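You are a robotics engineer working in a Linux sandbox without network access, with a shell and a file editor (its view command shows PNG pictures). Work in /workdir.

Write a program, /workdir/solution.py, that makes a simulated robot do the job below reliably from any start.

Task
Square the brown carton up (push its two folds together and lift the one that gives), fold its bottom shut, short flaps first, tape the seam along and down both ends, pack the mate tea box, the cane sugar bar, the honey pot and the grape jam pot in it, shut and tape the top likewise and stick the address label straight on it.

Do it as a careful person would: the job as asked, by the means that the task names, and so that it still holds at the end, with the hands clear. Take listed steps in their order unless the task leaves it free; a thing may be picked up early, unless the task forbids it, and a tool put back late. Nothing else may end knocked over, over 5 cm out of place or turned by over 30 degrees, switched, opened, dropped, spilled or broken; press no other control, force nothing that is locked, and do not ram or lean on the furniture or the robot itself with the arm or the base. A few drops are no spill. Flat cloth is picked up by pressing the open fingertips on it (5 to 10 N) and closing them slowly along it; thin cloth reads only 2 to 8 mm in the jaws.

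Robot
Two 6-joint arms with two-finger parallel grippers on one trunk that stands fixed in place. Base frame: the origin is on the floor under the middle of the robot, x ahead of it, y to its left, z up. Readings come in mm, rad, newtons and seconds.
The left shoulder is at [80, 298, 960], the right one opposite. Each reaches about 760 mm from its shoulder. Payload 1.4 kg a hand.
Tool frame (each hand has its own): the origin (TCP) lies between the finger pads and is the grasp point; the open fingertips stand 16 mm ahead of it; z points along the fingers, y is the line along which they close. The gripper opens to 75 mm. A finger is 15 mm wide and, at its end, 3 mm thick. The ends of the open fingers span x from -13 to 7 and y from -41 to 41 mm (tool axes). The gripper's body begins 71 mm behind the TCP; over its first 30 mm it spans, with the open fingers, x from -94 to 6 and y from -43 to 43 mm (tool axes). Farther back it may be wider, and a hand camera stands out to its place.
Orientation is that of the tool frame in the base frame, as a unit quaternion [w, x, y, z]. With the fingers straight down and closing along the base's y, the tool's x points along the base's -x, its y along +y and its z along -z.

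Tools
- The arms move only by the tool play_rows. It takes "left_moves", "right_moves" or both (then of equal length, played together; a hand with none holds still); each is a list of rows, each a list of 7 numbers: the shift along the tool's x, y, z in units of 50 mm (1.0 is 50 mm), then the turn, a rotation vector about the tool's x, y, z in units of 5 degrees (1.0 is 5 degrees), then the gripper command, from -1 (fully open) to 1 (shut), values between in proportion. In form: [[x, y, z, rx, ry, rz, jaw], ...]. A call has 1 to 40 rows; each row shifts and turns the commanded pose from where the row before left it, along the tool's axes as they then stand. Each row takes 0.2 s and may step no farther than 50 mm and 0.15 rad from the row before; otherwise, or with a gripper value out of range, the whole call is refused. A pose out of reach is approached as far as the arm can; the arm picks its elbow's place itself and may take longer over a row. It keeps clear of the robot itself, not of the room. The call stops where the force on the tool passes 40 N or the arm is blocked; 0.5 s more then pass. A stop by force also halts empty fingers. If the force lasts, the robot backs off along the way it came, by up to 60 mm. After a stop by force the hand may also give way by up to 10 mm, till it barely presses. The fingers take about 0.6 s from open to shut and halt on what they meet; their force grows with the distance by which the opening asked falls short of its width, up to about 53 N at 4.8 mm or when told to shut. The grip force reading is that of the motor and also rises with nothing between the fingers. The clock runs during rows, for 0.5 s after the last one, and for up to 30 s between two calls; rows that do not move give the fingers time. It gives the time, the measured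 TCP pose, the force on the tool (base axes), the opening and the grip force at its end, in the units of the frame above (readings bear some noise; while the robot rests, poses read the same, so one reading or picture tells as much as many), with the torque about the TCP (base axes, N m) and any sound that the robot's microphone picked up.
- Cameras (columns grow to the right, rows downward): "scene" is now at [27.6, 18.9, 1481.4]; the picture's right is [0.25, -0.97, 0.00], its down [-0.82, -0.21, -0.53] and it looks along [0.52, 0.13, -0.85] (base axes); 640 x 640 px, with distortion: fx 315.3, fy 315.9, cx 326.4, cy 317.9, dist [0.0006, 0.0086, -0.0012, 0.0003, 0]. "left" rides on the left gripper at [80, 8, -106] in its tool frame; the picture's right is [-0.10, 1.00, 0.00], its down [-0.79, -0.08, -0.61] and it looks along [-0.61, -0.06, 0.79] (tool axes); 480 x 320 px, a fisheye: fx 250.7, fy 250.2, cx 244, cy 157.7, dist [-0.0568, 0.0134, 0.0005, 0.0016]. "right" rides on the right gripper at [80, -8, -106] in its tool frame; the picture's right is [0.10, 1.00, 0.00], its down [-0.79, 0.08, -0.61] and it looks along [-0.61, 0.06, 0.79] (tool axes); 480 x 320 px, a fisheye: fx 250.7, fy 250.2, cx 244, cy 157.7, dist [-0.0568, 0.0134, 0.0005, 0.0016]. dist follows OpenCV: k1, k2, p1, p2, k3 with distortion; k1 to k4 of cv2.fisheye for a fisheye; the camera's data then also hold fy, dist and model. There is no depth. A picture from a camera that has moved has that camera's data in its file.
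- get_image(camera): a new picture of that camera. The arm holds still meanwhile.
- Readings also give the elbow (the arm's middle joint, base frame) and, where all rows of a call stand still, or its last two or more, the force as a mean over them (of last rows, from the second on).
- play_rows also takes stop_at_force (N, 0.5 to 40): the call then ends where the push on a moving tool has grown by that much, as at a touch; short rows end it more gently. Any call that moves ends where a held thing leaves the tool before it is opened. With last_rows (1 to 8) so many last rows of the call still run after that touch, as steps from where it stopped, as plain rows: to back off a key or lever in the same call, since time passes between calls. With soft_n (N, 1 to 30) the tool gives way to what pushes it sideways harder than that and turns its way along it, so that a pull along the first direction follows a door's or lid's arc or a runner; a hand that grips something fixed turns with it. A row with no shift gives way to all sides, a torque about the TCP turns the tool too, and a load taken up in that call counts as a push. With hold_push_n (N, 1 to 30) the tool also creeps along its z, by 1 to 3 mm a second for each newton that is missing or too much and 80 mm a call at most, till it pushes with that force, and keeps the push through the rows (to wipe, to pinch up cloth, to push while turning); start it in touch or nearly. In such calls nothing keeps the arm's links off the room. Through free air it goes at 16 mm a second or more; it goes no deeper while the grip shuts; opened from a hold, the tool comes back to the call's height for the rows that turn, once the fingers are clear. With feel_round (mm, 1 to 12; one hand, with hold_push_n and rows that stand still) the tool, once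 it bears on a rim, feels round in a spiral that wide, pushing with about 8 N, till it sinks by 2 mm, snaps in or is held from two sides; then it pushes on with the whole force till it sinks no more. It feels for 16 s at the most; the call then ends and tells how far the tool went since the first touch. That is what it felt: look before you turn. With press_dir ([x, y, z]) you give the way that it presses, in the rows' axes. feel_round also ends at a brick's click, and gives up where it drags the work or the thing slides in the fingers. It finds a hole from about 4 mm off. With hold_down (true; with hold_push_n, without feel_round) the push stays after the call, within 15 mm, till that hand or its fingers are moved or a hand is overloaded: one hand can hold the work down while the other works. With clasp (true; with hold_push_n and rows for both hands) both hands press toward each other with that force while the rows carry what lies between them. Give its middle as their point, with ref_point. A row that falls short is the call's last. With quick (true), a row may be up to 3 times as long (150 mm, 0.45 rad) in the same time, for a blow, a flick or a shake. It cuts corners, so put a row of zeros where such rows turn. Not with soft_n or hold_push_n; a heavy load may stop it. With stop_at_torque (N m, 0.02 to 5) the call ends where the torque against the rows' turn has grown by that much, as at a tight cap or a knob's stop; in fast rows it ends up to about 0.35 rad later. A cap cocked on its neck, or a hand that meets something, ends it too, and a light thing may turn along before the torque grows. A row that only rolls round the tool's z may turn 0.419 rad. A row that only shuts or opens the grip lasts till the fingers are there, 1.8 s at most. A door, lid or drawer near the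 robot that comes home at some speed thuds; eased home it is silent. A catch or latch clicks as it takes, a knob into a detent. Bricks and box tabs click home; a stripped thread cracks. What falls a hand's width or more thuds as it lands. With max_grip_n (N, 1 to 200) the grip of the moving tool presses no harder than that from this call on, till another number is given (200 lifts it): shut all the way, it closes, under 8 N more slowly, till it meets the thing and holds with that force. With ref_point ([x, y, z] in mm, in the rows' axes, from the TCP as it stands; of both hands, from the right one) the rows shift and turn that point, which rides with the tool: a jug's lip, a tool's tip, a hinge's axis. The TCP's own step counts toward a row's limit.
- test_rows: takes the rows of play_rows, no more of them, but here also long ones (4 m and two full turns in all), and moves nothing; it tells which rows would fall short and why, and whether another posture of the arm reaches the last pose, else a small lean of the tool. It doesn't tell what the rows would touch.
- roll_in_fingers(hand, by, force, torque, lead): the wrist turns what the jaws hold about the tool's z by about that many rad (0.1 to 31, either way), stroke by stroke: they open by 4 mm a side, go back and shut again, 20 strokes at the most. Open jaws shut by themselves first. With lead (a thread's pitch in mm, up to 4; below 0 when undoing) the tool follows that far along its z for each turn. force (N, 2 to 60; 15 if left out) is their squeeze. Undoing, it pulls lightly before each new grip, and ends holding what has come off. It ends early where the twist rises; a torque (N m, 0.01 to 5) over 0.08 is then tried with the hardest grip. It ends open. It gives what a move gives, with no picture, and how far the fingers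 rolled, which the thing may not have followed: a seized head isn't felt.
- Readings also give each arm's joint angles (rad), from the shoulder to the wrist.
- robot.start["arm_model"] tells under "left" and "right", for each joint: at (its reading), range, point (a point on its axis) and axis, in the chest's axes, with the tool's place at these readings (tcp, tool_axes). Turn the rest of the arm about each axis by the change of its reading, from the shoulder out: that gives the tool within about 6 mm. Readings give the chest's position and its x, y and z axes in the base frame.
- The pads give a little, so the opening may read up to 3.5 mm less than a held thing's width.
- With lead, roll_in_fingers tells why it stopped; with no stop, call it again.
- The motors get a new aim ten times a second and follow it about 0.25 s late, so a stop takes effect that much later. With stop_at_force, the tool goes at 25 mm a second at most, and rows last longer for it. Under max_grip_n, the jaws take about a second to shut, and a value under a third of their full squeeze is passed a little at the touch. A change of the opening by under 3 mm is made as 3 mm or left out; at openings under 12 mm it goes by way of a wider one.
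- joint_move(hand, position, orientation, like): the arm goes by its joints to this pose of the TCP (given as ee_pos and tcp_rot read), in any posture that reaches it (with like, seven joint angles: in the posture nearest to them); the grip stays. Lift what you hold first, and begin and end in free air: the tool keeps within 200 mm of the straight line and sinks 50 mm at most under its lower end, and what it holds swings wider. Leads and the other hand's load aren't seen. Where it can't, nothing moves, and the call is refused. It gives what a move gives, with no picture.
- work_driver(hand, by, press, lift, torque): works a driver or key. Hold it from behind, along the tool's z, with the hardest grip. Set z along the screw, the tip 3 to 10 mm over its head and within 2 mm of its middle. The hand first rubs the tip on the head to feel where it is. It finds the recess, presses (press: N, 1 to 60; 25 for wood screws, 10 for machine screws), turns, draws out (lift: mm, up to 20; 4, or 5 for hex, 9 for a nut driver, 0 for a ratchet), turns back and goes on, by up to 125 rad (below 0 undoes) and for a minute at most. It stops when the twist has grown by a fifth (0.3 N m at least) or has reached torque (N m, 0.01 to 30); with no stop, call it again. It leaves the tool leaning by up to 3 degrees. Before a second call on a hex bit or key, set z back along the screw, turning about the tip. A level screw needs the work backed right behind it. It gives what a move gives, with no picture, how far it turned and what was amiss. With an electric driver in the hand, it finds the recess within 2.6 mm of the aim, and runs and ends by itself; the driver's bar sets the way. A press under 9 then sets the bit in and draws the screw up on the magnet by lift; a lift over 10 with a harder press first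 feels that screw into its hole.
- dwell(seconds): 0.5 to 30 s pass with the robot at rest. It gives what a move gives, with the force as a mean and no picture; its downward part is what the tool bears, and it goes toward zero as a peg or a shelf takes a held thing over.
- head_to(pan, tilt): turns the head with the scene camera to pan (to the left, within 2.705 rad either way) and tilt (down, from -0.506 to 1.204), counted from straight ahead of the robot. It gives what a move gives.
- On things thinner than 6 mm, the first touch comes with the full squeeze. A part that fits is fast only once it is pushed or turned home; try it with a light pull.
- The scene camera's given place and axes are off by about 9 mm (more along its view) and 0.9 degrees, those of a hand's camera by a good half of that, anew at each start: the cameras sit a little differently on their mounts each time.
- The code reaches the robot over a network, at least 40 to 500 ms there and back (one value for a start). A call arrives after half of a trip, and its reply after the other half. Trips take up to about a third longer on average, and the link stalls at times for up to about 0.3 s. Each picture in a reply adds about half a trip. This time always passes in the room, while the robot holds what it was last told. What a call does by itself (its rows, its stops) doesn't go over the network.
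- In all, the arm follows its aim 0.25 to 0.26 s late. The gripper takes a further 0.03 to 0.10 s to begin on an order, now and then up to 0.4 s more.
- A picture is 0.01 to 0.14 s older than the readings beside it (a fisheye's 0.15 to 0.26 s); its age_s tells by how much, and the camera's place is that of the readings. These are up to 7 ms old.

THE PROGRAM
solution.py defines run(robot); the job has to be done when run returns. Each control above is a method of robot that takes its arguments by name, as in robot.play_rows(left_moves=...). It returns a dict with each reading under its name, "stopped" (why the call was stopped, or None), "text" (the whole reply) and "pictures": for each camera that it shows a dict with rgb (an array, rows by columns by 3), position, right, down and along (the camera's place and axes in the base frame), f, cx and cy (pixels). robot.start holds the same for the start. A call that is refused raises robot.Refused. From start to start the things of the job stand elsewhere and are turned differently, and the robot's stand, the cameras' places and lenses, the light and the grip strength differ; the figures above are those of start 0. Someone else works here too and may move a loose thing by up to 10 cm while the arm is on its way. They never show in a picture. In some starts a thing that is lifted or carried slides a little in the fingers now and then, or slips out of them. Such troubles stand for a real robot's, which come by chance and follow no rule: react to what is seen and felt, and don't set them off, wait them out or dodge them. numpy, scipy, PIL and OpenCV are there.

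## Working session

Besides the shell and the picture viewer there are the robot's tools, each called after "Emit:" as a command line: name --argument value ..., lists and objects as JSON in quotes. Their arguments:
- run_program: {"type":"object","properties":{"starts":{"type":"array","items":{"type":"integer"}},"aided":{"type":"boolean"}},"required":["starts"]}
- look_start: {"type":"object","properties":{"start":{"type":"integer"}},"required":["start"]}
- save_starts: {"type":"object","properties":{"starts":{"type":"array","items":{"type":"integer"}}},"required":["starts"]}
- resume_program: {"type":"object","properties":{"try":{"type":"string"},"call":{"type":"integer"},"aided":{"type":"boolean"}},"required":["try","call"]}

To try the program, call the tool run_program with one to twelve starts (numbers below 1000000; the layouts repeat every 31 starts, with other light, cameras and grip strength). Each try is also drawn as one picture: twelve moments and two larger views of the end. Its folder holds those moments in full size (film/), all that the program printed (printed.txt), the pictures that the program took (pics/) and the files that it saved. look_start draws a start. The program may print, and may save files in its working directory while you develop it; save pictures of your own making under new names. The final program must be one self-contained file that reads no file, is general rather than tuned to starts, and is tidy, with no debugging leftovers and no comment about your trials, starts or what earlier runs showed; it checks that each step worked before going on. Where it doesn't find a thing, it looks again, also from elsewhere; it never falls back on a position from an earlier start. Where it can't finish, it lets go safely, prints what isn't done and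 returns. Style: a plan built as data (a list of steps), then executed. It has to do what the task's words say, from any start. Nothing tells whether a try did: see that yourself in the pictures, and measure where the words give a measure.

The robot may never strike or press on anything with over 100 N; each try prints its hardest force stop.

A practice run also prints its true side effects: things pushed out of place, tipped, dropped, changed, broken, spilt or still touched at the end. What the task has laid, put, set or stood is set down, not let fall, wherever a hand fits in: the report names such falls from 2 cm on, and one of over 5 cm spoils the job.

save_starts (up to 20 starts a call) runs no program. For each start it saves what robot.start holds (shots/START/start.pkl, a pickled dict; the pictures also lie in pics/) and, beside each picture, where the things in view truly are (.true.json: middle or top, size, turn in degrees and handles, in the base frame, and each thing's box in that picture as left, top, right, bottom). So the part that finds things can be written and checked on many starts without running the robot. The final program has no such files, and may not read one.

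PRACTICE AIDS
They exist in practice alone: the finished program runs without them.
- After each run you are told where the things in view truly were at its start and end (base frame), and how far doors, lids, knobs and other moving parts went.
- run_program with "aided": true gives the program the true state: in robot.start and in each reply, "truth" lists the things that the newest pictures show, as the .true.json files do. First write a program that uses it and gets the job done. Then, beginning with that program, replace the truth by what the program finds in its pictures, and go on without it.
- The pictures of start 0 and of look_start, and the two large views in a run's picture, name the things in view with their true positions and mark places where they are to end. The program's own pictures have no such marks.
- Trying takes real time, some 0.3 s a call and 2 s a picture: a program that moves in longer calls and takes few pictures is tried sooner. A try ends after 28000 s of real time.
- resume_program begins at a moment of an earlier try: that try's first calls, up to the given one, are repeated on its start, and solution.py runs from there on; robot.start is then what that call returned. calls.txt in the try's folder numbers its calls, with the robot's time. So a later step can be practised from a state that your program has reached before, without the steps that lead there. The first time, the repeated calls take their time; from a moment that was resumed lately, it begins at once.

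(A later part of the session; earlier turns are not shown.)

```bash
cd /workdir; wc -l src/*.py; cat src/30_motion.py
```

```text
   124 src/10_geometry.py
    44 src/15_camera.py
   219 src/20_arm.py
   239 src/30_motion.py
   177 src/40_things.py
   374 src/50_vision.py
    76 src/55_eyes.py
   312 src/60_plans.py
   147 src/62_gun_plans.py
    75 src/64_goods_plans.py
    45 src/66_label_plans.py
    88 src/70_job.py
   254 src/72_carton_steps.py
   214 src/74_tape_steps.py
    69 src/76_goods_steps.py
    77 src/78_label_steps.py
    78 src/80_plan.py
  2612 total
# ---------------------------------------------------------------- motion


class Trouble(Exception):
    """A step did not work."""


class Blocked(Trouble):
    """The robot found a hand too far from its aim, and let off."""


class Arms:
    """Moves the two arms along paths of true joint angles, and keeps the aims that the motors were last given."""

    def __init__(self, robot):
        self.robot, self.reply = robot, robot.start
        self.aim = {hand: self.read(hand) for hand in HANDS}
        self.asked = {hand: min(self.opening(hand), FULL_OPENING) for hand in HANDS}
        self.load = {hand: None for hand in HANDS}
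        self.adrift = {hand: False for hand in HANDS}
        self.heard, self.waiting, self.pressed, self.leeway = "", None, {}, 46

    def call(self, name, **arguments):
        try:
            reply = getattr(self.robot, name)(**arguments)
        except self.robot.Refused as refusal:
            raise Trouble(f"the robot refused a move ({refusal})") from None
        if "left_ee_pos" in reply:
            self.reply = reply
        self.heard += reply.get("heard", "")
        return reply

    def sounds(self):
        """What was heard since this was last asked."""
        heard, self.heard = self.heard, ""
        return heard

    def read(self, hand):
        w, x, y, z = self.reply[hand + "_tcp_rot"]
        axes = Rotation.from_quat([x, y, z, w]).as_matrix()
        return inverse(hand, self.reply[hand + "_ee_pos"] + SHIFT[hand], axes, at=0)[0]

    def pose(self, hand):
        return forward(hand, self.joints(hand))

    def tip(self, hand, at=TIP):
        point, axes = self.pose(hand)
        return point + axes @ at

    def opening(self, hand):
        return self.reply[hand + "_gripper_width"]

    def joints(self, hand):
        return self.read(hand) + misreading(hand, self.read(hand))

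    def aimed(self, hand):
        return self.aim[hand] + misreading(hand, self.aim[hand])

    def balls(self, hand, q=None):
        q = self.joints(hand) if q is None else q
        return Balls(*body(hand, q, self.opening(hand), self.extra(hand)))

    def extra(self, hand):
        return self.load[hand] and self.load[hand].balls

    def bearing_load(self, hand, q):
        load = self.load[hand]
        return q if load is None else loaded(hand, q, Z * load.weight, load.centre)

    def play(self, paths, pace=30):
        """Plays joint paths of equal length, at most `pace` mm a row."""
        paths = {hand: np.vstack([self.aim[hand]] + [within_reach(hand, self.bearing_load(hand, q)) - misreading(hand, q)
                                                     for q in np.atleast_2d(path)]) for hand, path in paths.items()}
        counts = np.max([rows_needed(hand, path, pace) for hand, path in paths.items()], axis=0)
        aims = {hand: np.vstack([np.linspace(a, b, n + 1)[1:] for a, b, n in zip(path, path[1:], counts)])
                for hand, path in paths.items()}
        for first in range(0, counts.sum(), 40):
            self.send({hand: aims[hand][first:first + 40] for hand in aims})

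    def may_rest(self, hand, q, command):
        """The robot counts a hand as blocked that ends a call farther from its aim than its push accounts for."""
        aim, point = self.bearing_load(hand, command), forward(hand, q)[0]
        push = np.linalg.solve(jacobian(hand, q, point).T, STIFFNESS * (aim - q))[:3]
        return norm(forward(hand, aim)[0] - point) < self.leeway + 4 * max(0, norm(push) - 3)

    def press(self, paths, rests, pace):
        """Plays paths that end beyond where the hands come to rest. The push is eased at the end, and taken up again next time."""
        ends = {hand: np.atleast_2d(path)[-1] for hand, path in paths.items()}
        if paths.keys() <= self.pressed.keys():
            paths = {hand: np.vstack([self.pressed[hand], path]) for hand, path in paths.items()}
        for share in np.linspace(1, 0.5, 11):
            eased = {hand: q + (ends[hand] - q) * share for hand, q in rests.items()}
            if all(self.may_rest(hand, q, eased[hand]) for hand, q in rests.items()):
                break
        try:
            self.play({hand: np.vstack([path, eased[hand]]) if share < 1 else path for hand, path in paths.items()}, pace)
        except Blocked:
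            self.leeway -= 6
            self.play({hand: (q + eased[hand]) / 2 for hand, q in rests.items()}, pace)
            share = 0
        self.pressed = ends if share < 1 else {}

    def send(self, aims, **options):
        before, self.pressed = dict(self.aim), {}
        try:
            reply = self.call("play_rows", **{hand + "_moves": self.rows(hand, aims[hand]) for hand in aims}, **options)
        except Trouble:
            self.aim = before
            raise
        short = any(hand + " hand out of reach, approached as far as the arm can" in reply for hand in aims)
        if reply["stopped"] or short:
            for hand in HANDS if reply["stopped"] else aims:
                self.aim[hand], self.adrift[hand] = self.read(hand), True
            why = reply["stopped"] or "a pose was out of reach"
            raise Blocked(why) if "blocked" in why else Trouble(why)

    def anchor(self, hand):
        """After a stop the robot's aim is uncertain; a joint move in free air sets it anew."""
        self.aim[hand], self.adrift[hand] = self.read(hand), False
        self.call("joint_move", hand=hand, position=list(self.reply[hand + "_ee_pos"]),
                  orientation=list(self.reply[hand + "_tcp_rot"]), like=list(self.reply[hand + "_joint angles"]))

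    def rows(self, hand, aims):
        rows = []
        for aim in aims:
            (last_point, last_axes), (point, axes) = forward(hand, self.aim[hand]), forward(hand, aim)
            rows.append([*(last_axes.T @ (point - last_point) / 50).tolist(),
                         *(to_rotvec(last_axes.T @ axes) / (5 * DEG)).tolist(),
                         float(1 - 2 * self.asked[hand] / FULL_OPENING)])
            self.aim[hand] = aim
        return rows

    def grip(self, opening, *hands, **options):
        self.asked.update(dict.fromkeys(hands, opening))
        self.send({hand: [self.aim[hand]] * 4 for hand in hands}, **options)

    def settle(self, goals, within=1.5, at=TIP):
        """Friction leaves a soft arm off its aim; this aims beyond until the point `at` is where the postures put it."""
        for _ in range(4):
            ways = {hand: place_of(hand, q, at) - self.tip(hand, at) for hand, q in goals.items()}
            if max(map(norm, ways.values())) < within:
                break
            self.play({hand: self.unloaded(hand, self.aimed(hand)) + np.clip(q - self.joints(hand), -0.04, 0.04) * 0.8
                       for hand, q in goals.items()}, 8)

    def unloaded(self, hand, q):
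        return 2 * q - self.bearing_load(hand, q)

    def relax(self, *hands):
        self.play({hand: self.joints(hand) for hand in hands}, pace=12)

    def shift(self, ways, pace=15):
        """Moves the fingertips of each hand straight from where they are."""
        parts = np.linspace(0, 1, int(max(map(norm, ways.values())) / 20) + 2)[1:]
        self.play({hand: [backed(hand, self.joints(hand), by * part) for part in parts] for hand, by in ways.items()}, pace)

    def travel(self, hand, goal, obstacles, opening=None, pace=45, trailing=None):
        """Takes one arm through free air to a posture, round the obstacles and the other arm."""
        if opening is not None:
            self.asked[hand] = opening
        if self.adrift[hand]:
            self.anchor(hand)
        obstacles = obstacles + [self.balls(OTHER[hand])]
        widest, extra = max(self.asked[hand], self.opening(hand)), self.extra(hand) if trailing is None else trailing
        self.play({hand: route(hand, self.joints(hand), goal, widest, obstacles, extra)}, pace)

    def rest(self, hand):
        """Where a hand is parked: out of sight, or low over the spot from which it has taken its load."""
        return self.waiting if self.load[hand] else parked(hand)

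    def is_parked(self, hand):
        return np.abs(self.joints(hand) - self.rest(hand)).max() < 0.12

    def park(self, hand, obstacles):
        if not self.is_parked(hand):
            self.travel(hand, self.rest(hand), obstacles)

    def begin(self, starts, obstacles, opening=None):
        """Brings the hands to these postures; an arm that is in the way, or has no posture, is parked first."""
        def room(hand):
            return clearance(hand, starts[hand], FULL_OPENING, [self.balls(OTHER[hand])], self.extra(hand))

        hands = sorted(starts, key=room, reverse=True)
        if len(hands) == 1 or room(hands[0]) < 30:
            self.park(OTHER[hands[0]], obstacles)
        for hand in hands:
            self.travel(hand, starts[hand], obstacles, opening)


def rows_needed(hand, path, pace):
    points, axes = forward(hand, np.linspace(path[:-1], path[1:], 9))
    shift = 8 * norm(np.diff(points, axis=0)).max(0)
    turn = 8 * norm(np.diff(axes, axis=0).reshape(8, -1, 9)).max(0) / np.sqrt(2)
    sweep = np.abs(np.diff(path, axis=0)).max(1)
    return np.ceil(np.maximum(shift / pace, np.maximum(turn, sweep) / min(0.12, pace * 0.004)) + 1e-6).astype(int)


def parked(hand):
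    return inverse(hand, vec(260, 440 * SIDE[hand], 1030), pointing(35 * SIDE[hand], 15))[0]


def route(hand, start, goal, opening, obstacles, extra):
    """The cheapest chain of straight joint moves; the links between candidates are checked only when needed."""
    nodes = [start, goal]
    for end in (start, goal):
        point, axes = forward(hand, end)
        inward = unit((arm_base(hand) - point) * vec(1, 1, 0))
        for away in (Z, -axes[:, 2], unit(Z + inward), unit(Z - axes[:, 2])):
            for far in (60, 130, 220):
                nodes.append(within_reach(hand, inverse(hand, point + away * far, axes, at=0)[0]))
    random = np.random.default_rng(0)
    between = start + (goal - start) * random.uniform(0, 1, (60, 1))
    nodes += list(within_reach(hand, between + random.normal(vec(0, -0.5, 0, 0, 0, 0), 0.4, (60, 6))))
    nodes = np.array(nodes)
    gaps = clearance(hand, nodes, opening, obstacles, extra)
    usable = gaps > 15
    usable[:2] = True
    nodes, ends = nodes[usable], gaps[:2]
    length = norm((nodes[:, None] - nodes[None]) * vec(450, 450, 350, 200, 200, 120))
    cost, known = length + 30, np.eye(len(nodes), dtype=bool)
    for _ in range(300):
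        before = dijkstra(cost, indices=0, return_predecessors=True)[1]
        chain = [1]
        while chain[0]:
            chain.insert(0, before[chain[0]])
        fresh = [(a, b) for a, b in zip(chain, chain[1:]) if not known[a, b]]
        if not fresh:
            break
        for a, b in fresh:
            q = np.linspace(nodes[a], nodes[b], int(length[a, b] / 16) + 3)
            wanted = np.full(len(q), 30.0)
            for end, gap in zip((start, goal), ends):
                wanted = np.minimum(wanted, gap - 1 + 0.15 * norm(forward(hand, q)[0] - forward(hand, end)[0]))
            lack = np.maximum(0, wanted - clearance(hand, q, opening, obstacles, extra))
            cost[a, b] = cost[b, a] = length[a, b] + 30 + lack.max() ** 2 * 4 + lack.sum() * 3
            known[a, b] = known[b, a] = True
    return nodes[chain[1:]]
```

```bash
cd /workdir; cat src/72_carton_steps.py; cat src/80_plan.py
```

```text
# ---------------------------------------------------------------- steps with the carton
# Every step looks at how things stand, does what is missing and checks it, so that it can be tried again.

FOLD_HEIGHTS, FINGER_END = (7, 8, 6.2, 7.5, 6.6), 3
CLASP_FORCE = 6.5


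def pinch(arms, *hands):
    arms.grip(0, *hands)
    if min(map(arms.opening, hands)) < 1:
        raise Trouble("the fingers missed the flap")


def touch_table(arms, goals):
    """Brings the fingertips down to postures at the table's top, slowly at the end."""
    above, below = ({hand: backed(hand, q, Z * (TABLE + high - place_of(hand, q)[2])) for hand, q in goals.items()}
                    for high in (18, -1))
    arms.play(above, 12)
    arms.settle(above, 2.5)
    arms.play({hand: loaded(hand, q, -Z * 2) for hand, q in below.items()}, 4)


def shift_flat(job):
    """Pushes the flat carton about until there is room to open it and stand it up."""
    arms = job.arms
    for _ in range(6):
        if job.carton.corner > 35 or lies_well(job.carton, job.around()):
            return
        path, states = sound(nudging_plan(job.carton, job.around()), "shift the flat carton")
        hand = path.hand
        arms.begin({hand: path.q[0]}, job.everything(), 0)
        job.expect(states[-1])
        touch_table(arms, {hand: path.q[1]})
        arms.play({hand: [loaded(hand, backed(hand, q, -Z * 5), -Z * 2) for q in path.q[2:-1]]}, 10)
        arms.play({hand: path.q[-1]}, 12)
        job.look_at_carton()


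def square_up(job):
    """One hand stops the first fold; the other lifts the second and pushes harder and harder, till the carton opens.

    That fold gives only to a push on its crease. So the lifting hand sets one finger on the table, and is opened
    just so far that the other one stands at that height."""
    arms, flat = job.arms, job.carton
    if flat.corner > 35:
        return
    paths, states = sound(squaring_paths(flat, job.around()), "square the carton up")
    stopper, lifter = "left", "right"
    lean, slope, _ = np.abs(forward(lifter, paths[lifter].q[2])[1][2])
    opening = (FOLD_HEIGHTS[job.attempt % len(FOLD_HEIGHTS)] - 4 * lean) / slope - 2 * FINGER_END

    def squeeze(step, force, pace=7):
        carton, q = states[step], paths[lifter].q[step]
        diagonal = unit(carton.axes @ (X * LENGTH + heading(carton.corner) * WIDTH))
        if step < 3:
            q = loaded(lifter, backed(lifter, q, Z * (level - place_of(lifter, q)[2])), -Z * 1.5)
        arms.play({stopper: loaded(stopper, paths[stopper].q[step], diagonal * vec(force, force, 0) - Z * (4 + force / 4)),
                   lifter: loaded(lifter, q, -diagonal * force)}, pace)
        return norm(arms.tip(stopper) - arms.tip(lifter)) - opening / 2

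    def gives(first):
        span = first
        for force in range(9, 24, 2):
            before, span = span, squeeze(3, force, 10)
            if before - span > 3.5 or first - span > 18:
                return True
        return False

    arms.begin({hand: path.q[0] for hand, path in paths.items()}, job.everything(), 0)
    arms.grip(opening, lifter)
    job.expect(states[-1])
    touch_table(arms, {hand: path.q[1] for hand, path in paths.items()})
    level = arms.tip(lifter)[2]
    squeeze(2, 3)
    if squeeze(2, 7) < LENGTH + WIDTH * np.cos(flat.corner * DEG) - 16:
        raise Trouble("a finger missed its fold")
    span = squeeze(3, 7)
    opened = flat.corner > 8 or gives(span)
    for step, force in enumerate((6, 5, 4, 4, 4, 1, 0, 0), 4) if opened else ((3, 3), (2, 0), (1, 0)):
        squeeze(step, force, 9)
    along = flat.axes[:, 0]
    arms.shift({stopper: Z * 70 - along * 20, lifter: Z * 70 + along * 15})
    if job.look_at_carton().corner <= 35:
        raise Trouble("the carton stayed flat")


def carry(job, path, states):
    """Follows a path that ends with one posture for each state of the carton and one for leaving it."""
    arms, hand = job.arms, path.hand
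    arms.begin({hand: path.q[0]}, job.everything(), max(48, path.opening))
    job.expect(states[-1])
    arms.play({hand: path.q[1:-len(states)]}, 10)
    pinch(arms, hand)
    arms.play({hand: [loaded(hand, q, Z * 1.3) for q in path.q[-len(states):-2]]}, 12)
    arms.play({hand: loaded(hand, path.q[-2], -Z)}, 6)
    arms.relax(hand)
    arms.grip(40, hand)
    arms.play({hand: path.q[-1]}, 12)
    carton = job.look_at_carton()
    if carton.axes[:, 2] @ states[-1].axes[:, 2] < 0.9:
        raise Trouble("the carton did not come along")


def stand_bottom_up(job):
    if job.carton.axes[2, 2] < 0.7:
        carry(job, *sound(standing_plan(job.carton, job.around()), "stand the carton up"))


def true_up(job):
    """Card springs back, so the corners are bent well past square before the carton is left square."""
    arms, tube, things = job.arms, job.carton, job.around()
    if abs(tube.corner - 90) < (10 if job.attempt else 5):
        return

    def through(place, swing):
        bent = place.but(corner=152, axes=rot_z(swing) @ goal.axes)
        return shaping_paths([tube] + slid(tube, bent) + slid(bent, goal.but(corner=86)), things)

    goal, = sound(closing_place(job), "fold the flaps")
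    plans = (through(place, swing) for place in (goal, tube) for swing in (-40, -55, -25))
    paths, states = sound(cheapest(plans, 4), "true the carton up")
    arms.begin({hand: paths[hand].q[0] for hand in HANDS}, job.everything(), 44)
    job.expect(states[-1])
    arms.play({hand: paths[hand].q[1] for hand in HANDS}, 12)
    pinch(arms, *HANDS)
    for step in range(2, len(states) + 1):
        arms.play({hand: paths[hand].q[step] for hand in HANDS}, 12)
    arms.relax(*HANDS)
    arms.grip(40, *HANDS)
    arms.play({hand: paths[hand].q[-1] for hand in HANDS}, 12)
    if abs(job.look_at_carton().corner - 90) >= 10:
        raise Trouble("the carton is not square")


def awkwardness(job, place, slack=0):
    """How hard it is to fold the flaps and to pack the goods that are still to go in, here or `slack` farther from the arm."""
    def packing(name, hand):
        farther = place.but(centre=place.centre + heading(bearing(place.centre - arm_base(hand))) * slack)
        return packing_path(name, vec(480, 380 * SIDE[hand], 0), farther, [])[0]

    things = job.around()
    efforts = [packing(name, HANDS[name in POTS]) for name in GOODS if name not in job.packed and place.is_taped()]
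    return max([long_flap_paths(place, FLOOR + things)[0], *efforts]) + things.crowding(place, 25, 55)


def closing_place(job):
    places = closing_places(job.around(), 90 * job.carton.is_taped())
    return cheapest(((awkwardness(job, place) + awkwardness(job, place, 14) / 10, place) for place in places), 4.5, 14)


def slide_to(job, goal):
    carry(job, *sound(carrying_path(job.carton, goal, job.around(), [2, 3], 0), "slide the carton"))


def bring_within_reach(job):
    """Slides the open carton to where it can be packed and shut."""
    job.carton = job.carton.facing()
    here = awkwardness(job, job.carton) if job.carton.seam_gap() > 64 else 0
    if here > 4.5:
        there, place = closing_place(job)
        if there < here - 2:
            slide_to(job, place)


def fold_short_flaps(job):
    arms, carton = job.arms, job.carton
    if min(carton.upper[:2]) > 60 or max(carton.upper[2:]) > 25:
        return
    paths, = sound(short_flap_paths(carton, FLOOR + job.around()), "fold the short flaps")
    arms.begin({hand: paths[hand].q[0] for hand in HANDS}, job.everything(), 44)
    job.expect(carton.folded({0: 78, 1: 78}))
    arms.play({hand: paths[hand].pushing[1:-3] for hand in HANDS}, 10)
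    arms.play({hand: paths[hand].q[-3:] for hand in HANDS}, 12)
    if min(job.look_at_carton().upper[:2]) <= 60:
        raise Trouble("a short flap stands open")


def fold_long_flaps(job):
    """Folds both long flaps in so far that they spring back no wider than a hand can span."""
    arms, carton = job.arms, job.carton
    if carton.seam_gap() <= 64:
        return
    bridge, turn, push = sound(long_flap_paths(carton, FLOOR + job.around()), "fold the long flaps")
    away, bridged = carton.wall(3)[1], max(carton.upper[2:]) < 25

    def turning(step, force=vec(0, 0, -6)):
        return loaded("left", turn.q[step + 1], force)

    arms.begin({"left": turn.q[0]}, job.everything(), 44)
    job.expect(carton.folded({0: 87, 1: 87, 2: 40, 3: 48}))
    arms.play({"left": turn.q[1]}, 12)
    pinch(arms, "left")
    if bridged:
        arms.travel("right", bridge.q[0], job.everything(), 10)
        arms.play({"right": [bridge.q[1]] + [loaded("right", q, -Z * 4, vec(-45, 0, -30)) for q in bridge.q[2:4]]}, 10)
    arms.press({"left": [turning(step) for step in range(4)]}, {"left": turn.q[4]}, 8)
    if bridged:
        arms.play({"right": bridge.q[4]}, 12)
    arms.press({"left": turning(4)}, {"left": turn.q[5]}, 8)
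    job.carton = carton.folded({0: 90, 1: 90, 2: 50})
    arms.travel("right", push.q[0], job.everything(), 0)
    arms.play({"right": push.q[1]}, 10)
    pushes = [loaded("right", q, -carton.flap(3, max(0, angle - 15 * (angle < 80)))[2] * force)
              for q, (angle, _, force) in zip(push.q, push.stops)]
    holds = [turning(4, away * 0.6 * force * np.cos(angle * DEG) - Z * 6) for angle, _, force in push.stops]
    arms.press({"right": pushes[2:], "left": holds[2:]}, {"right": push.q[-1], "left": turn.q[5]}, 8)
    arms.play({"left": [turning(5, -Z * 3), turning(6, -Z * 3)]}, 8)
    arms.play({"left": turn.q[6:3:-1]}, 8)
    arms.play({"right": [push.q[7], push.q[6], backed("right", push.q[5], Z * 20), backed("right", push.q[5], Z * 70)]}, 10)
    arms.relax("left")
    arms.grip(26, "left")
    arms.shift({"left": carton.flap(2, 42)[1] * 15 - arms.pose("left")[1][:, 2] * 40 + Z * 15})
    if job.look_at_carton().seam_gap() > 64:
        raise Trouble("a long flap stands open")


def upend(job):
    """Both hands clasp the carton that stands bottom up, and swing it on to its end."""
    arms = job.arms
    if job.carton.axes[2, 2] > -0.7:
        return
    paths, states = sound(upending_plan(job.carton, job.around()), "turn the carton over")
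    walls, trim, pads = facing_flaps(states[-1], 1), dict.fromkeys(HANDS, vec(0, 0, 0)), {}
    for hand, wall in walls.items():
        pads[hand] = TIP + Y * FULL_OPENING / 2 * np.sign(forward(hand, paths[hand].q[2])[1][:, 1] @ states[0].wall(wall)[1])

    def clasp(step, force, lift):
        """Soft wrists buckle under a hard squeeze, so it is light and the hands are kept opposite each other."""
        goals = {hand: paths[hand].q[step + 2] for hand in HANDS}
        normals = {hand: states[step].wall(walls[hand])[1] for hand in HANDS}
        arms.play({hand: loaded(hand, backed(hand, q, trim[hand]), Z * lift - normals[hand] * force, pads[hand])
                   for hand, q in goals.items()}, 10)
        for hand, q in goals.items():
            miss = place_of(hand, q) - arms.tip(hand)
            trim[hand] = trim[hand] + (miss - normals[hand] * (miss @ normals[hand])) * 0.4 * (lift > 0)
        if norm(arms.tip("left", pads["left"]) - arms.tip("right", pads["right"])) < WIDTH - 10:
            raise Trouble("the carton slipped from between the hands")

    arms.begin({hand: paths[hand].q[0] for hand in HANDS}, job.everything(), FULL_OPENING)
    job.expect(states[-1])
    arms.play({hand: paths[hand].q[1] for hand in HANDS}, 12)
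    arms.settle({hand: paths[hand].q[1] for hand in HANDS}, 2.5)
    last = len(states) - 1
    lifting = [(step, CLASP_FORCE, 0.65 * (step < 7)) for step in range(1, last)]
    for stage in [(0, 1, 0), (0, CLASP_FORCE, 0), *lifting, (last, CLASP_FORCE, -1), (last, 0, 0)]:
        clasp(*stage)
    arms.play({hand: paths[hand].q[-2:] for hand in HANDS}, 12)
    if job.look_at_carton().axes[2, 2] < -0.7:
        raise Trouble("the carton fell back")


def set_on_bottom(job):
    if job.carton.axes[2, 2] < 0.7:
        carry(job, *sound(righting_plan(job.carton, job.around()), "set the carton on its bottom"))
# ---------------------------------------------------------------- the plan
# Each stage is a list of steps. After a trouble the hands are freed, and the stage is gone through anew.

SHUTTING = [bring_within_reach, fold_short_flaps, fold_long_flaps]
TAPING = [turn_for_taping, ready_gun, tape_seam]
PLAN = [("find the things", [survey]),
        ("lay the tape gun ready", [turn_gun]),
        ("make room for the work", [clear_away]),
        ("square the carton up", [shift_flat, square_up, stand_bottom_up, true_up]),
        ("fold the bottom shut", SHUTTING),
        ("tape the bottom", TAPING + [note_bottom_taped]),
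        ("turn the carton over", [put_gun_aside, upend, set_on_bottom]),
        *[("pack the " + name, [bring_within_reach, partial(pack, name=name)]) for name in GOODS],
        ("fold the top shut", SHUTTING),
        ("tape the top", TAPING),
        ("put the tape gun back", [put_gun_aside, put_gun_back]),
        ("stick the label on", [stick_label, smooth_label]),
        ("make sure that the label is straight", [check_label])]
ATTEMPTS = 5


def draw_off(job, hand):
    """Takes a hand off whatever it was at; it keeps hold of a load."""
    arms, load = job.arms, job.arms.load[hand]
    if load and not load.is_held(arms.opening(hand)):
        job.poses[load.name], arms.load[hand] = vec(*arms.tip(hand)[:2], 0), None
    if arms.is_parked(hand):
        return
    arms.relax(hand)
    if arms.load[hand]:
        arms.shift({hand: Z * np.clip(TABLE + 300 - arms.tip(hand, load.centre)[2], 0, 200)})
    else:
        opening = arms.opening(hand)
        arms.grip(min(opening + 30 * (opening > 1), FULL_OPENING), hand, max_grip_n=200)
        arms.shift({hand: Z * 35 - arms.pose(hand)[1][:, 2] * 50})


def free_hands(job):
    """Takes the hands off their work, puts back what they hold and parks them."""
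    arms = job.arms
    for hand in sorted(HANDS, key=lambda hand: not arms.load[hand]):
        draw_off(job, hand)
    for hand, load in list(arms.load.items()):
        if isinstance(load, GunGrip):
            lay_gun(job, job.gun_home if job.gun_ready is None else job.gun_ready)
        elif load:
            set_down(job, hand, load.way_back)
    job.park()


def take_stock_again(job):
    if job.carton and job.label_on is None:
        job.look_at_carton()
        job.poses |= find_things(job.eyes.look(), job.poses, job.carton, job.poses)


def succeeds(job, steps, what):
    try:
        for step in steps:
            step(job)
    except Trouble as trouble:
        print(f"Trouble in trying to {what}: {trouble}.")
        return False
    return True


def run(robot):
    arms = Arms(robot)
    job = Job(arms, Eyes(arms))
    for number, (what, steps) in enumerate(PLAN):
        for job.attempt in range(ATTEMPTS):
            if succeeds(job, [free_hands, take_stock_again] * bool(job.attempt) + steps, what):
                break
        else:
            succeeds(job, [free_hands], "free the hands")
            print("Not done:", "; ".join(what for what, _ in PLAN[number:]) + ".")
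            return
    print("The carton is packed, taped and labelled.")
```

```bash
cd /workdir; cat src/20_arm.py; cat dev/lib.py
```

```text
# ---------------------------------------------------------------- arm model

HANDS = ("left", "right")
SIDE = {"left": 1, "right": -1}
OTHER = {"left": "right", "right": "left"}
UPPER_ARM, FOREARM, FOREARM_BEND, WRIST_LINK = 264.0, np.hypot(245, 60), np.arctan2(60, 245), 74.0
WRIST_TO_TCP = vec(44, 0, 166.3)
JOINT_LOW = vec(-2.58, -1.535, 0.035, -1.535, -1.535, -2.059)
JOINT_HIGH = vec(2.58, 2.059, 3.054, 1.535, 1.535, 2.059)
STIFFNESS = vec(80, 80, 80, 10, 10, 10)
TIP = vec(-3, 0, 16)
FULL_OPENING = 75.0
TRUNK = [Box((0, 0, 724), (348, 888, 312)), Box((0, 0, 1200), (70, 70, 700)),
         Balls(np.array([(46.0, -300, 953), (46, 300, 953)]), vec(85, 85))]

FINGER_BALLS = np.array([(x, y, z, r) for xs, y, z, r in (
    ((-9, 3), 2, 12, 3.5), ((-17, -8, 1), 4, -4, 6), ((-27, -15, -2), 7, -25, 9), ((-40, -22, -7), 13, -52, 14))
    for x in xs], float)
PALM_BALLS = np.array([(x, y, -82, 14) for x in (-80, -55, -30, -8) for y in (-31, 0, 31)] + [
    (-44, 0, -110, 30), (-44, 0, -140, 30), (-44, 0, -170, 32), (0, 0, -131, 10), (20, 0, -128, 10), (40, 0, -125, 10),
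    (60, 0, -122, 10), (90, 0, -116, 20)], float)
TIPS, FINGERS = 4, 2 * len(FINGER_BALLS)


# The joints truly stand off their readings by OFFSET, and each arm's base by SHIFT; set_offset gives both.
OFFSET = {hand: np.zeros(6) for hand in HANDS}
SHIFT = {hand: np.zeros(3) for hand in HANDS}
HOME = vec(0, 25, 85, 70, 0, 0) * DEG


def set_offset(hand, offset):
    """The arm is mounted so that its offsets do not move the tool in the home posture."""
    OFFSET[hand], SHIFT[hand] = offset, forward(hand, HOME)[0] - forward(hand, HOME + offset)[0]


def misreading(hand, q):
    """How far the joints are from their readings, with what the links bend more than in the home posture."""
    def levers(q):
        (shoulder, elbow, wrist, centre), (base, _, _, axes) = links(hand, q)
        return (centre + axes @ vec(10, 0, 66) - np.array([shoulder, elbow, wrist])) @ base[:, 0]

    return OFFSET[hand] + np.r_[0, (levers(q) - levers(HOME)) * vec(3, -2, 6) * DEG / 1000, 0, 0]


def arm_base(hand):
    return vec(60, 300 * SIDE[hand], 960) + SHIFT[hand]


def links(hand, q):
    """Shoulder, elbow, wrist and wrist centre, and the frames after joints 1, 4, 5 and 6."""
    q = np.asarray(q, float) / DEG
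    base = rot_z(q[..., 0])
    shoulder = arm_base(hand) + base @ vec(20, 0, 0)
    elbow = shoulder + base @ rot_y(q[..., 1]) @ vec(0, 0, UPPER_ARM)
    fore = base @ rot_y(q[..., 1] + q[..., 2] - 90)
    wrist = elbow + fore @ vec(245, 0, 60)
    pitched = fore @ rot_y(q[..., 3])
    centre = wrist + pitched @ vec(WRIST_LINK, 0, 0)
    yawed = pitched @ rot_z(q[..., 4])
    return (shoulder, elbow, wrist, centre), (base, pitched, yawed, yawed @ rot_x(q[..., 5]) @ rot_y(90))


def forward(hand, q):
    points, frames = links(hand, q)
    return points[3] + frames[3] @ WRIST_TO_TCP, frames[3]


def place_of(hand, q, at=TIP):
    point, axes = forward(hand, q)
    return point + axes @ at


def inverse(hand, point, axes, at=TIP):
    """Joint angles that bring the tool's point `at` to a pose, and their margin to the limits (degrees)."""
    c = point - axes @ (WRIST_TO_TCP + at) - arm_base(hand)
    q0 = np.arctan2(c[..., 1], c[..., 0])
    m = rot_z(-q0 / DEG) @ axes @ rot_y(-90)
    q4 = np.arcsin(np.clip(m[..., 1, 0], -1, 1))
    pitch = np.arctan2(-m[..., 2, 0], m[..., 0, 0])
    rest = rot_z(-q4 / DEG) @ rot_y(-pitch / DEG) @ m
    q5 = np.arctan2(rest[..., 2, 1], rest[..., 1, 1])
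    out = np.hypot(c[..., 0], c[..., 1]) - 20 - WRIST_LINK * np.cos(pitch)
    up = c[..., 2] + WRIST_LINK * np.sin(pitch)
    span = np.hypot(out, up)
    bend = np.arccos(np.clip((span ** 2 - UPPER_ARM ** 2 - FOREARM ** 2) / (2 * UPPER_ARM * FOREARM), -1, 1))
    q1 = np.arctan2(out, up) - np.arctan2(FOREARM * np.sin(bend), UPPER_ARM + FOREARM * np.cos(bend))
    q2 = bend + FOREARM_BEND
    q = np.stack([q0, q1, q2, pitch - q1 - q2 + np.pi / 2, q4, q5], -1)
    return q, np.minimum(joint_margin(q - OFFSET[hand]), (UPPER_ARM + FOREARM - 4 - span) * 0.6)


def joint_limits(hand, margin):
    return JOINT_LOW + (vec(0, 0, 23, 0, 0, 0) + margin) * DEG + OFFSET[hand], JOINT_HIGH - margin * DEG + OFFSET[hand]


def within_reach(hand, q, margin=1.5):
    return np.clip(q, *joint_limits(hand, margin))


def nearest(hand, point, axes, at=TIP):
    """As inverse, but the attitude gives way where a joint is at its limit."""
    def miss(q):
        reached, attitude = forward(hand, q)
        return np.r_[reached + attitude @ at - point, 15 * (attitude - axes).ravel()]

    return least_squares(miss, within_reach(hand, inverse(hand, point, axes, at)[0], 3), bounds=joint_limits(hand, 3)).x


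def backed(hand, q, by):
    point, axes = forward(hand, q)
    return nearest(hand, point + axes @ TIP + by, axes)


def touching(point, normal, axes):
    """Where the middle of the shut fingertips is when they touch a face at this point."""
    return point + normal * (np.abs(normal @ axes) @ vec(8, 2.5, 0))[..., None]


def joint_margin(q):
    return np.minimum(q - JOINT_LOW, JOINT_HIGH - q).min(-1) / DEG


def jacobian(hand, q, point):
    """Speed (m/rad) of a point that rides with the tool, above the tool's rate of turn."""
    (shoulder, elbow, wrist, centre), (base, pitched, yawed, _) = links(hand, q)
    origins = np.array([arm_base(hand), shoulder, elbow, wrist, centre, centre])
    axes = np.array([Z, base[:, 1], base[:, 1], base[:, 1], pitched[:, 2], yawed[:, 0]])
    return np.vstack([np.cross(axes, point - origins).T / 1000, axes.T])


def loaded(hand, q, force, at=TIP):
    """The joint command under which the soft arm stands at q and pushes with this force."""
    point, axes = forward(hand, q)
    return q + jacobian(hand, q, point + axes @ at)[:3].T @ force / STIFFNESS


def body(hand, q, opening, extra=None):
    """Centres and radii of spheres that fill the fingers, the hand, what it holds and the arm."""
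    fingers = np.repeat(FINGER_BALLS, 2, axis=0)
    fingers[:, 1] = (fingers[:, 1] + opening / 2) * np.tile([1, -1], len(FINGER_BALLS))
    tool = np.vstack([fingers, PALM_BALLS] + ([] if extra is None else [extra]))
    (shoulder, elbow, wrist, centre), (_, pitched, _, axes) = links(hand, q)
    riding = centre[..., None, :] + (tool[:, :3] + WRIST_TO_TCP) @ np.swapaxes(axes, -1, -2)
    arm = [centre + 45 * pitched[..., 2], centre + pitched @ vec(5, 0, 76), wrist + 25 * pitched[..., 2], wrist]
    arm += [wrist + (elbow - wrist) * t for t in (0.25, 0.5, 0.75, 1)]
    arm += [elbow + (shoulder - elbow) * t for t in (0.25, 0.5)]
    return np.concatenate([riding, np.stack(arm, -2)], -2), np.r_[tool[:, 3], 34, 34, 36, 38, 40, 42, 45, 50, 50, 50]


def clearance(hand, q, opening, obstacles, extra=None):
    centres, radii = body(hand, q, opening, extra)
    least = np.full(centres.shape[:-2], 200.0)
    for obstacle in obstacles:
        gap = obstacle.distance(centres) - radii
        least = np.minimum(least, gap[..., obstacle.work:].min(-1))
    for part in TRUNK:
        least = np.minimum(least, (part.distance(centres) - radii)[..., :-2].min(-1))
    return least


def strain(margin, gap, roomy=22):
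    """How poor a posture is: 0 with ample room, 1 with little, over 20 out of reach or in collision."""
    return (np.maximum(0, 1 - margin / 14) ** 2 * 2 + 40 * (margin < 2.5) + 10 * np.maximum(0, -margin)
            + np.maximum(0, 1 - gap / roomy) ** 2 * 3 + 20 * (gap < 0))


class Path:
    """The easiest joint path through stations of (points, attitudes to choose from, obstacles, dislike).

    A rigid path makes the same choice at every station. Its strain is that of its worst posture."""

    def __init__(self, hand, stations, opening=0, at=TIP, extra=None, stride=35, roomy=22, rigid=False):
        self.hand, self.opening, self.extra = hand, opening, extra
        solved = [inverse(hand, point, axes.reshape(-1, 3, 3), at) for point, axes, _, _ in stations]
        least = np.min([margin for _, margin in solved], axis=0) if rigid else None
        layers = []
        for (q, margin), (_, _, obstacles, dislike) in zip(solved, stations):
            reach = least if rigid else margin
            keep = np.flatnonzero(reach >= min(2.5, reach.max()))
            cost = strain(margin[keep], clearance(hand, q[keep], opening, obstacles, extra), roomy)
            layers.append((q[keep], keep, cost, cost + (dislike + np.zeros(len(q)))[keep]))
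        total, back = layers[0][3], []
        for (before, *_), (q, _, _, cost) in zip(layers, layers[1:]):
            if rigid:
                back.append(np.arange(len(q)))
                total = total + cost + 30 * (np.abs(q - before).max(-1) > stride * DEG)
            else:
                jump = np.abs(q[:, None] - before[None]).max(-1) / DEG / stride
                through = total + jump ** 2 + 30 * (jump > 1)
                back.append(through.argmin(1))
                total = through.min(1) + cost
        picks = [int(total.argmin())]
        for step in back[::-1]:
            picks.insert(0, step[picks[0]])
        self.q = np.array([layer[0][i] for layer, i in zip(layers, picks)])
        self.picks = [int(layer[1][i]) for layer, i in zip(layers, picks)]
        self.cost = total.min() / len(layers)
        self.strain = max(layer[2][i] for layer, i in zip(layers, picks))
        self.strain += 30 * (np.abs(np.diff(self.q, axis=0)) > stride * DEG).any()

    def balls(self, index):
        centres, radii = body(self.hand, self.q[index], self.opening, self.extra)
        return Balls(centres, radii + 6)


def pair_paths(stations, **options):
    """Paths for both hands through their stations that also keep the arms apart."""
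    def beside(hand, other):
        return Path(hand, [(point, axes, obstacles + [other.balls(i)], dislike) for i, (point, axes, obstacles, dislike)
                           in enumerate(stations[hand])], **options)

    pairs = []
    for first in HANDS:
        second = beside(OTHER[first], Path(first, stations[first], **options))
        pairs.append({first: beside(first, second), OTHER[first]: second})
        pairs[-1][OTHER[first]] = beside(OTHER[first], pairs[-1][first])
    return min(pairs, key=lambda pair: sum(path.strain + path.cost for path in pair.values()))


import glob,pickle,numpy as np
np.set_printoptions(precision=1,suppress=True,linewidth=170)
exec(''.join(open(f).read() for f in sorted(glob.glob('/workdir/src/*.py'))))
def LOG(n): return pickle.load(open(glob.glob('/workdir/runs/%03d_*'%n)[0]+'/log.pkl','rb'))
def Q(r,h): return np.delete(r[h+'_joint angles'],2)
import json,time
def truth(i):
    T={}
    for c in ['scene','left','right']:
        for t in json.load(open(f'/workdir/shots/{i}/pics/000_{c}.true.json'))['things']: T.setdefault(t['name'],t)
    return T
TN={'tea':'mate tea box','sugar':'cane sugar bar','honey':'honey pot','jam':'grape jam pot','label':'address label','gun':'red tape gun'}
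def layout(i):
    """flat carton, poses"""
    T=truth(i); P={k:vec(*(T[n]['centre']+rot_z(T[n]['yaw'])@vec(32,9.5,0)*(k=='gun'))[:2],T[n]['yaw']+90*(k=='label')) for k,n in TN.items() if n in T}
    P.update({k:vec(*v) for k,v in json.load(open('/workdir/dev/extra.json')).get(str(i),{}).items() if k not in P and k!='table'})
    t=T['brown carton inside']; R=rot_z(t['yaw']); return lying(np.array(t['top'])+R@vec(0,44.5,0),t['yaw'],2),P
def around(P,*skip): return [s for k,p in P.items() if k not in skip for s in solids(k,p)]
def POSE(r,h):
    w,x,y,z=r[h+'_tcp_rot']; return np.array(r[h+'_ee_pos'],float),Rotation.from_quat([x,y,z,w]).as_matrix()
def Q(r,h): return inverse(h,*POSE(r,h),at=0)[0]
def RUN(n,s=None): return pickle.load(open(glob.glob('/workdir/runs/%03d_start%s'%(n,'*' if s is None else s))[0]+'/log.pkl','rb'))['log']
def dump(n,s,first,last,hands=HANDS):
    for e in RUN(n,s):
        if first<=e['n']<=last and e['name']!='get_image':
            r=e['reply']; o='#%d t%.0f'%(e['n'],r['time_s'])
            for h in hands:
                p,R=POSE(r,h); ap,aR=e['aim'][h]
                o+=' | %s tip%s aim%s F%s z%s w%.0f'%(h[0],(p+R@TIP).round().astype(int),(ap+aR@TIP-p-R@TIP).round().astype(int),np.round(r[h+'_ft_force']).astype(int),(R[:,2]*10).round().astype(int),r[h+'_gripper_width'])
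            print(o,r.get('heard',''))
import base64
def thaw(v):
    if isinstance(v,list): return [thaw(x) for x in v]
        d={k:thaw(x) for k,x in v.items() if k!='__c'}
        if '__c' not in v: return d
        o=object.__new__(globals()[v['__c']]); o.__dict__.update(d); return o
    return v
def SNAP(e):
    d=thaw(pickle.loads(base64.b64decode(e['snap']))); off=d['_cal'][0]
    for h in HANDS: set_offset(h,off[h])
    return d
def dump(n,s,first,last,hands=HANDS):
    for e in RUN(n,s):
        if first<=e['n']<=last and e['name']!='get_image':
            d=SNAP(e); a=object.__new__(Arms); a.reply=e['reply']; a.aim=e['aim']; a.load=d['_load']; r=a.reply; o='#%d t%.0f'%(e['n'],r['time_s'])
            for h in hands:
                o+=' | %s%s lag%s F%s M%s w%.0f'%(h[0],a.tip(h).round().astype(int),(place_of(h,a.aimed(h))-a.tip(h)).round().astype(int),a.push(h).round().astype(int),np.round(r[h+'_ft_force']).astype(int),r[h+'_gripper_width'])
            print(o.replace('  ',' ').replace('  ',' ').replace('[ ','['),r.get('heard',''),(r.get('stopped') or '')[:40])
def arms_of(e):
    d=SNAP(e); a=object.__new__(Arms); a.reply=e['reply']; a.aim=e['aim']; a.load=d['_load']; ey=object.__new__(Eyes); ey.arms=a; _,ey.errors,ey.mounts=d['_cal']; return a,ey,d
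def view_of(e,cam=None):
    a,ey,d=arms_of(e); cam=cam or list(e['pictures'])[0]; a.call=lambda *x,**k:{'pictures':e['pictures']}; return ey.look(cam),a,d
def table(i):
    n,r,l=json.load(open('/workdir/dev/extra.json'))[str(i)]['table']; P=layout(i)[1]
    if l-r<1270: m=np.clip((l+r)/2,-150,100); r,l=min(r,m-640),max(l,m+640)
    return round((n-12)/50)*50,r,l
def failed(i):
    P,c,t=pickle.load(open(f'/tmp/fail_{i}.pkl','rb')); return P,Carton(**c),t
def cs(c): return 'C%s yaw %.0f'%(c.centre.round().astype(int),bearing(c.axes[:,0]) if abs(c.axes[2,0])<.7 else bearing(crosswise(c))-90)
FRICTION = vec(0.5, 0.8, 0.8, 0.1, 0.08, 0.08)
def _push(self, hand, at=TIP):
    q = self.joints(hand)
    torque = STIFFNESS * (self.aimed(hand) - self.bearing_load(hand, q))
    lever = jacobian(hand, q, self.tip(hand, at))[:3].T
    return np.linalg.lstsq(lever / FRICTION[:, None], torque / FRICTION, rcond=None)[0]
Arms.push=_push
def I(v): return str(np.round(v).astype(int)).replace('  ',' ').replace('  ',' ').replace('[ ','[')
```

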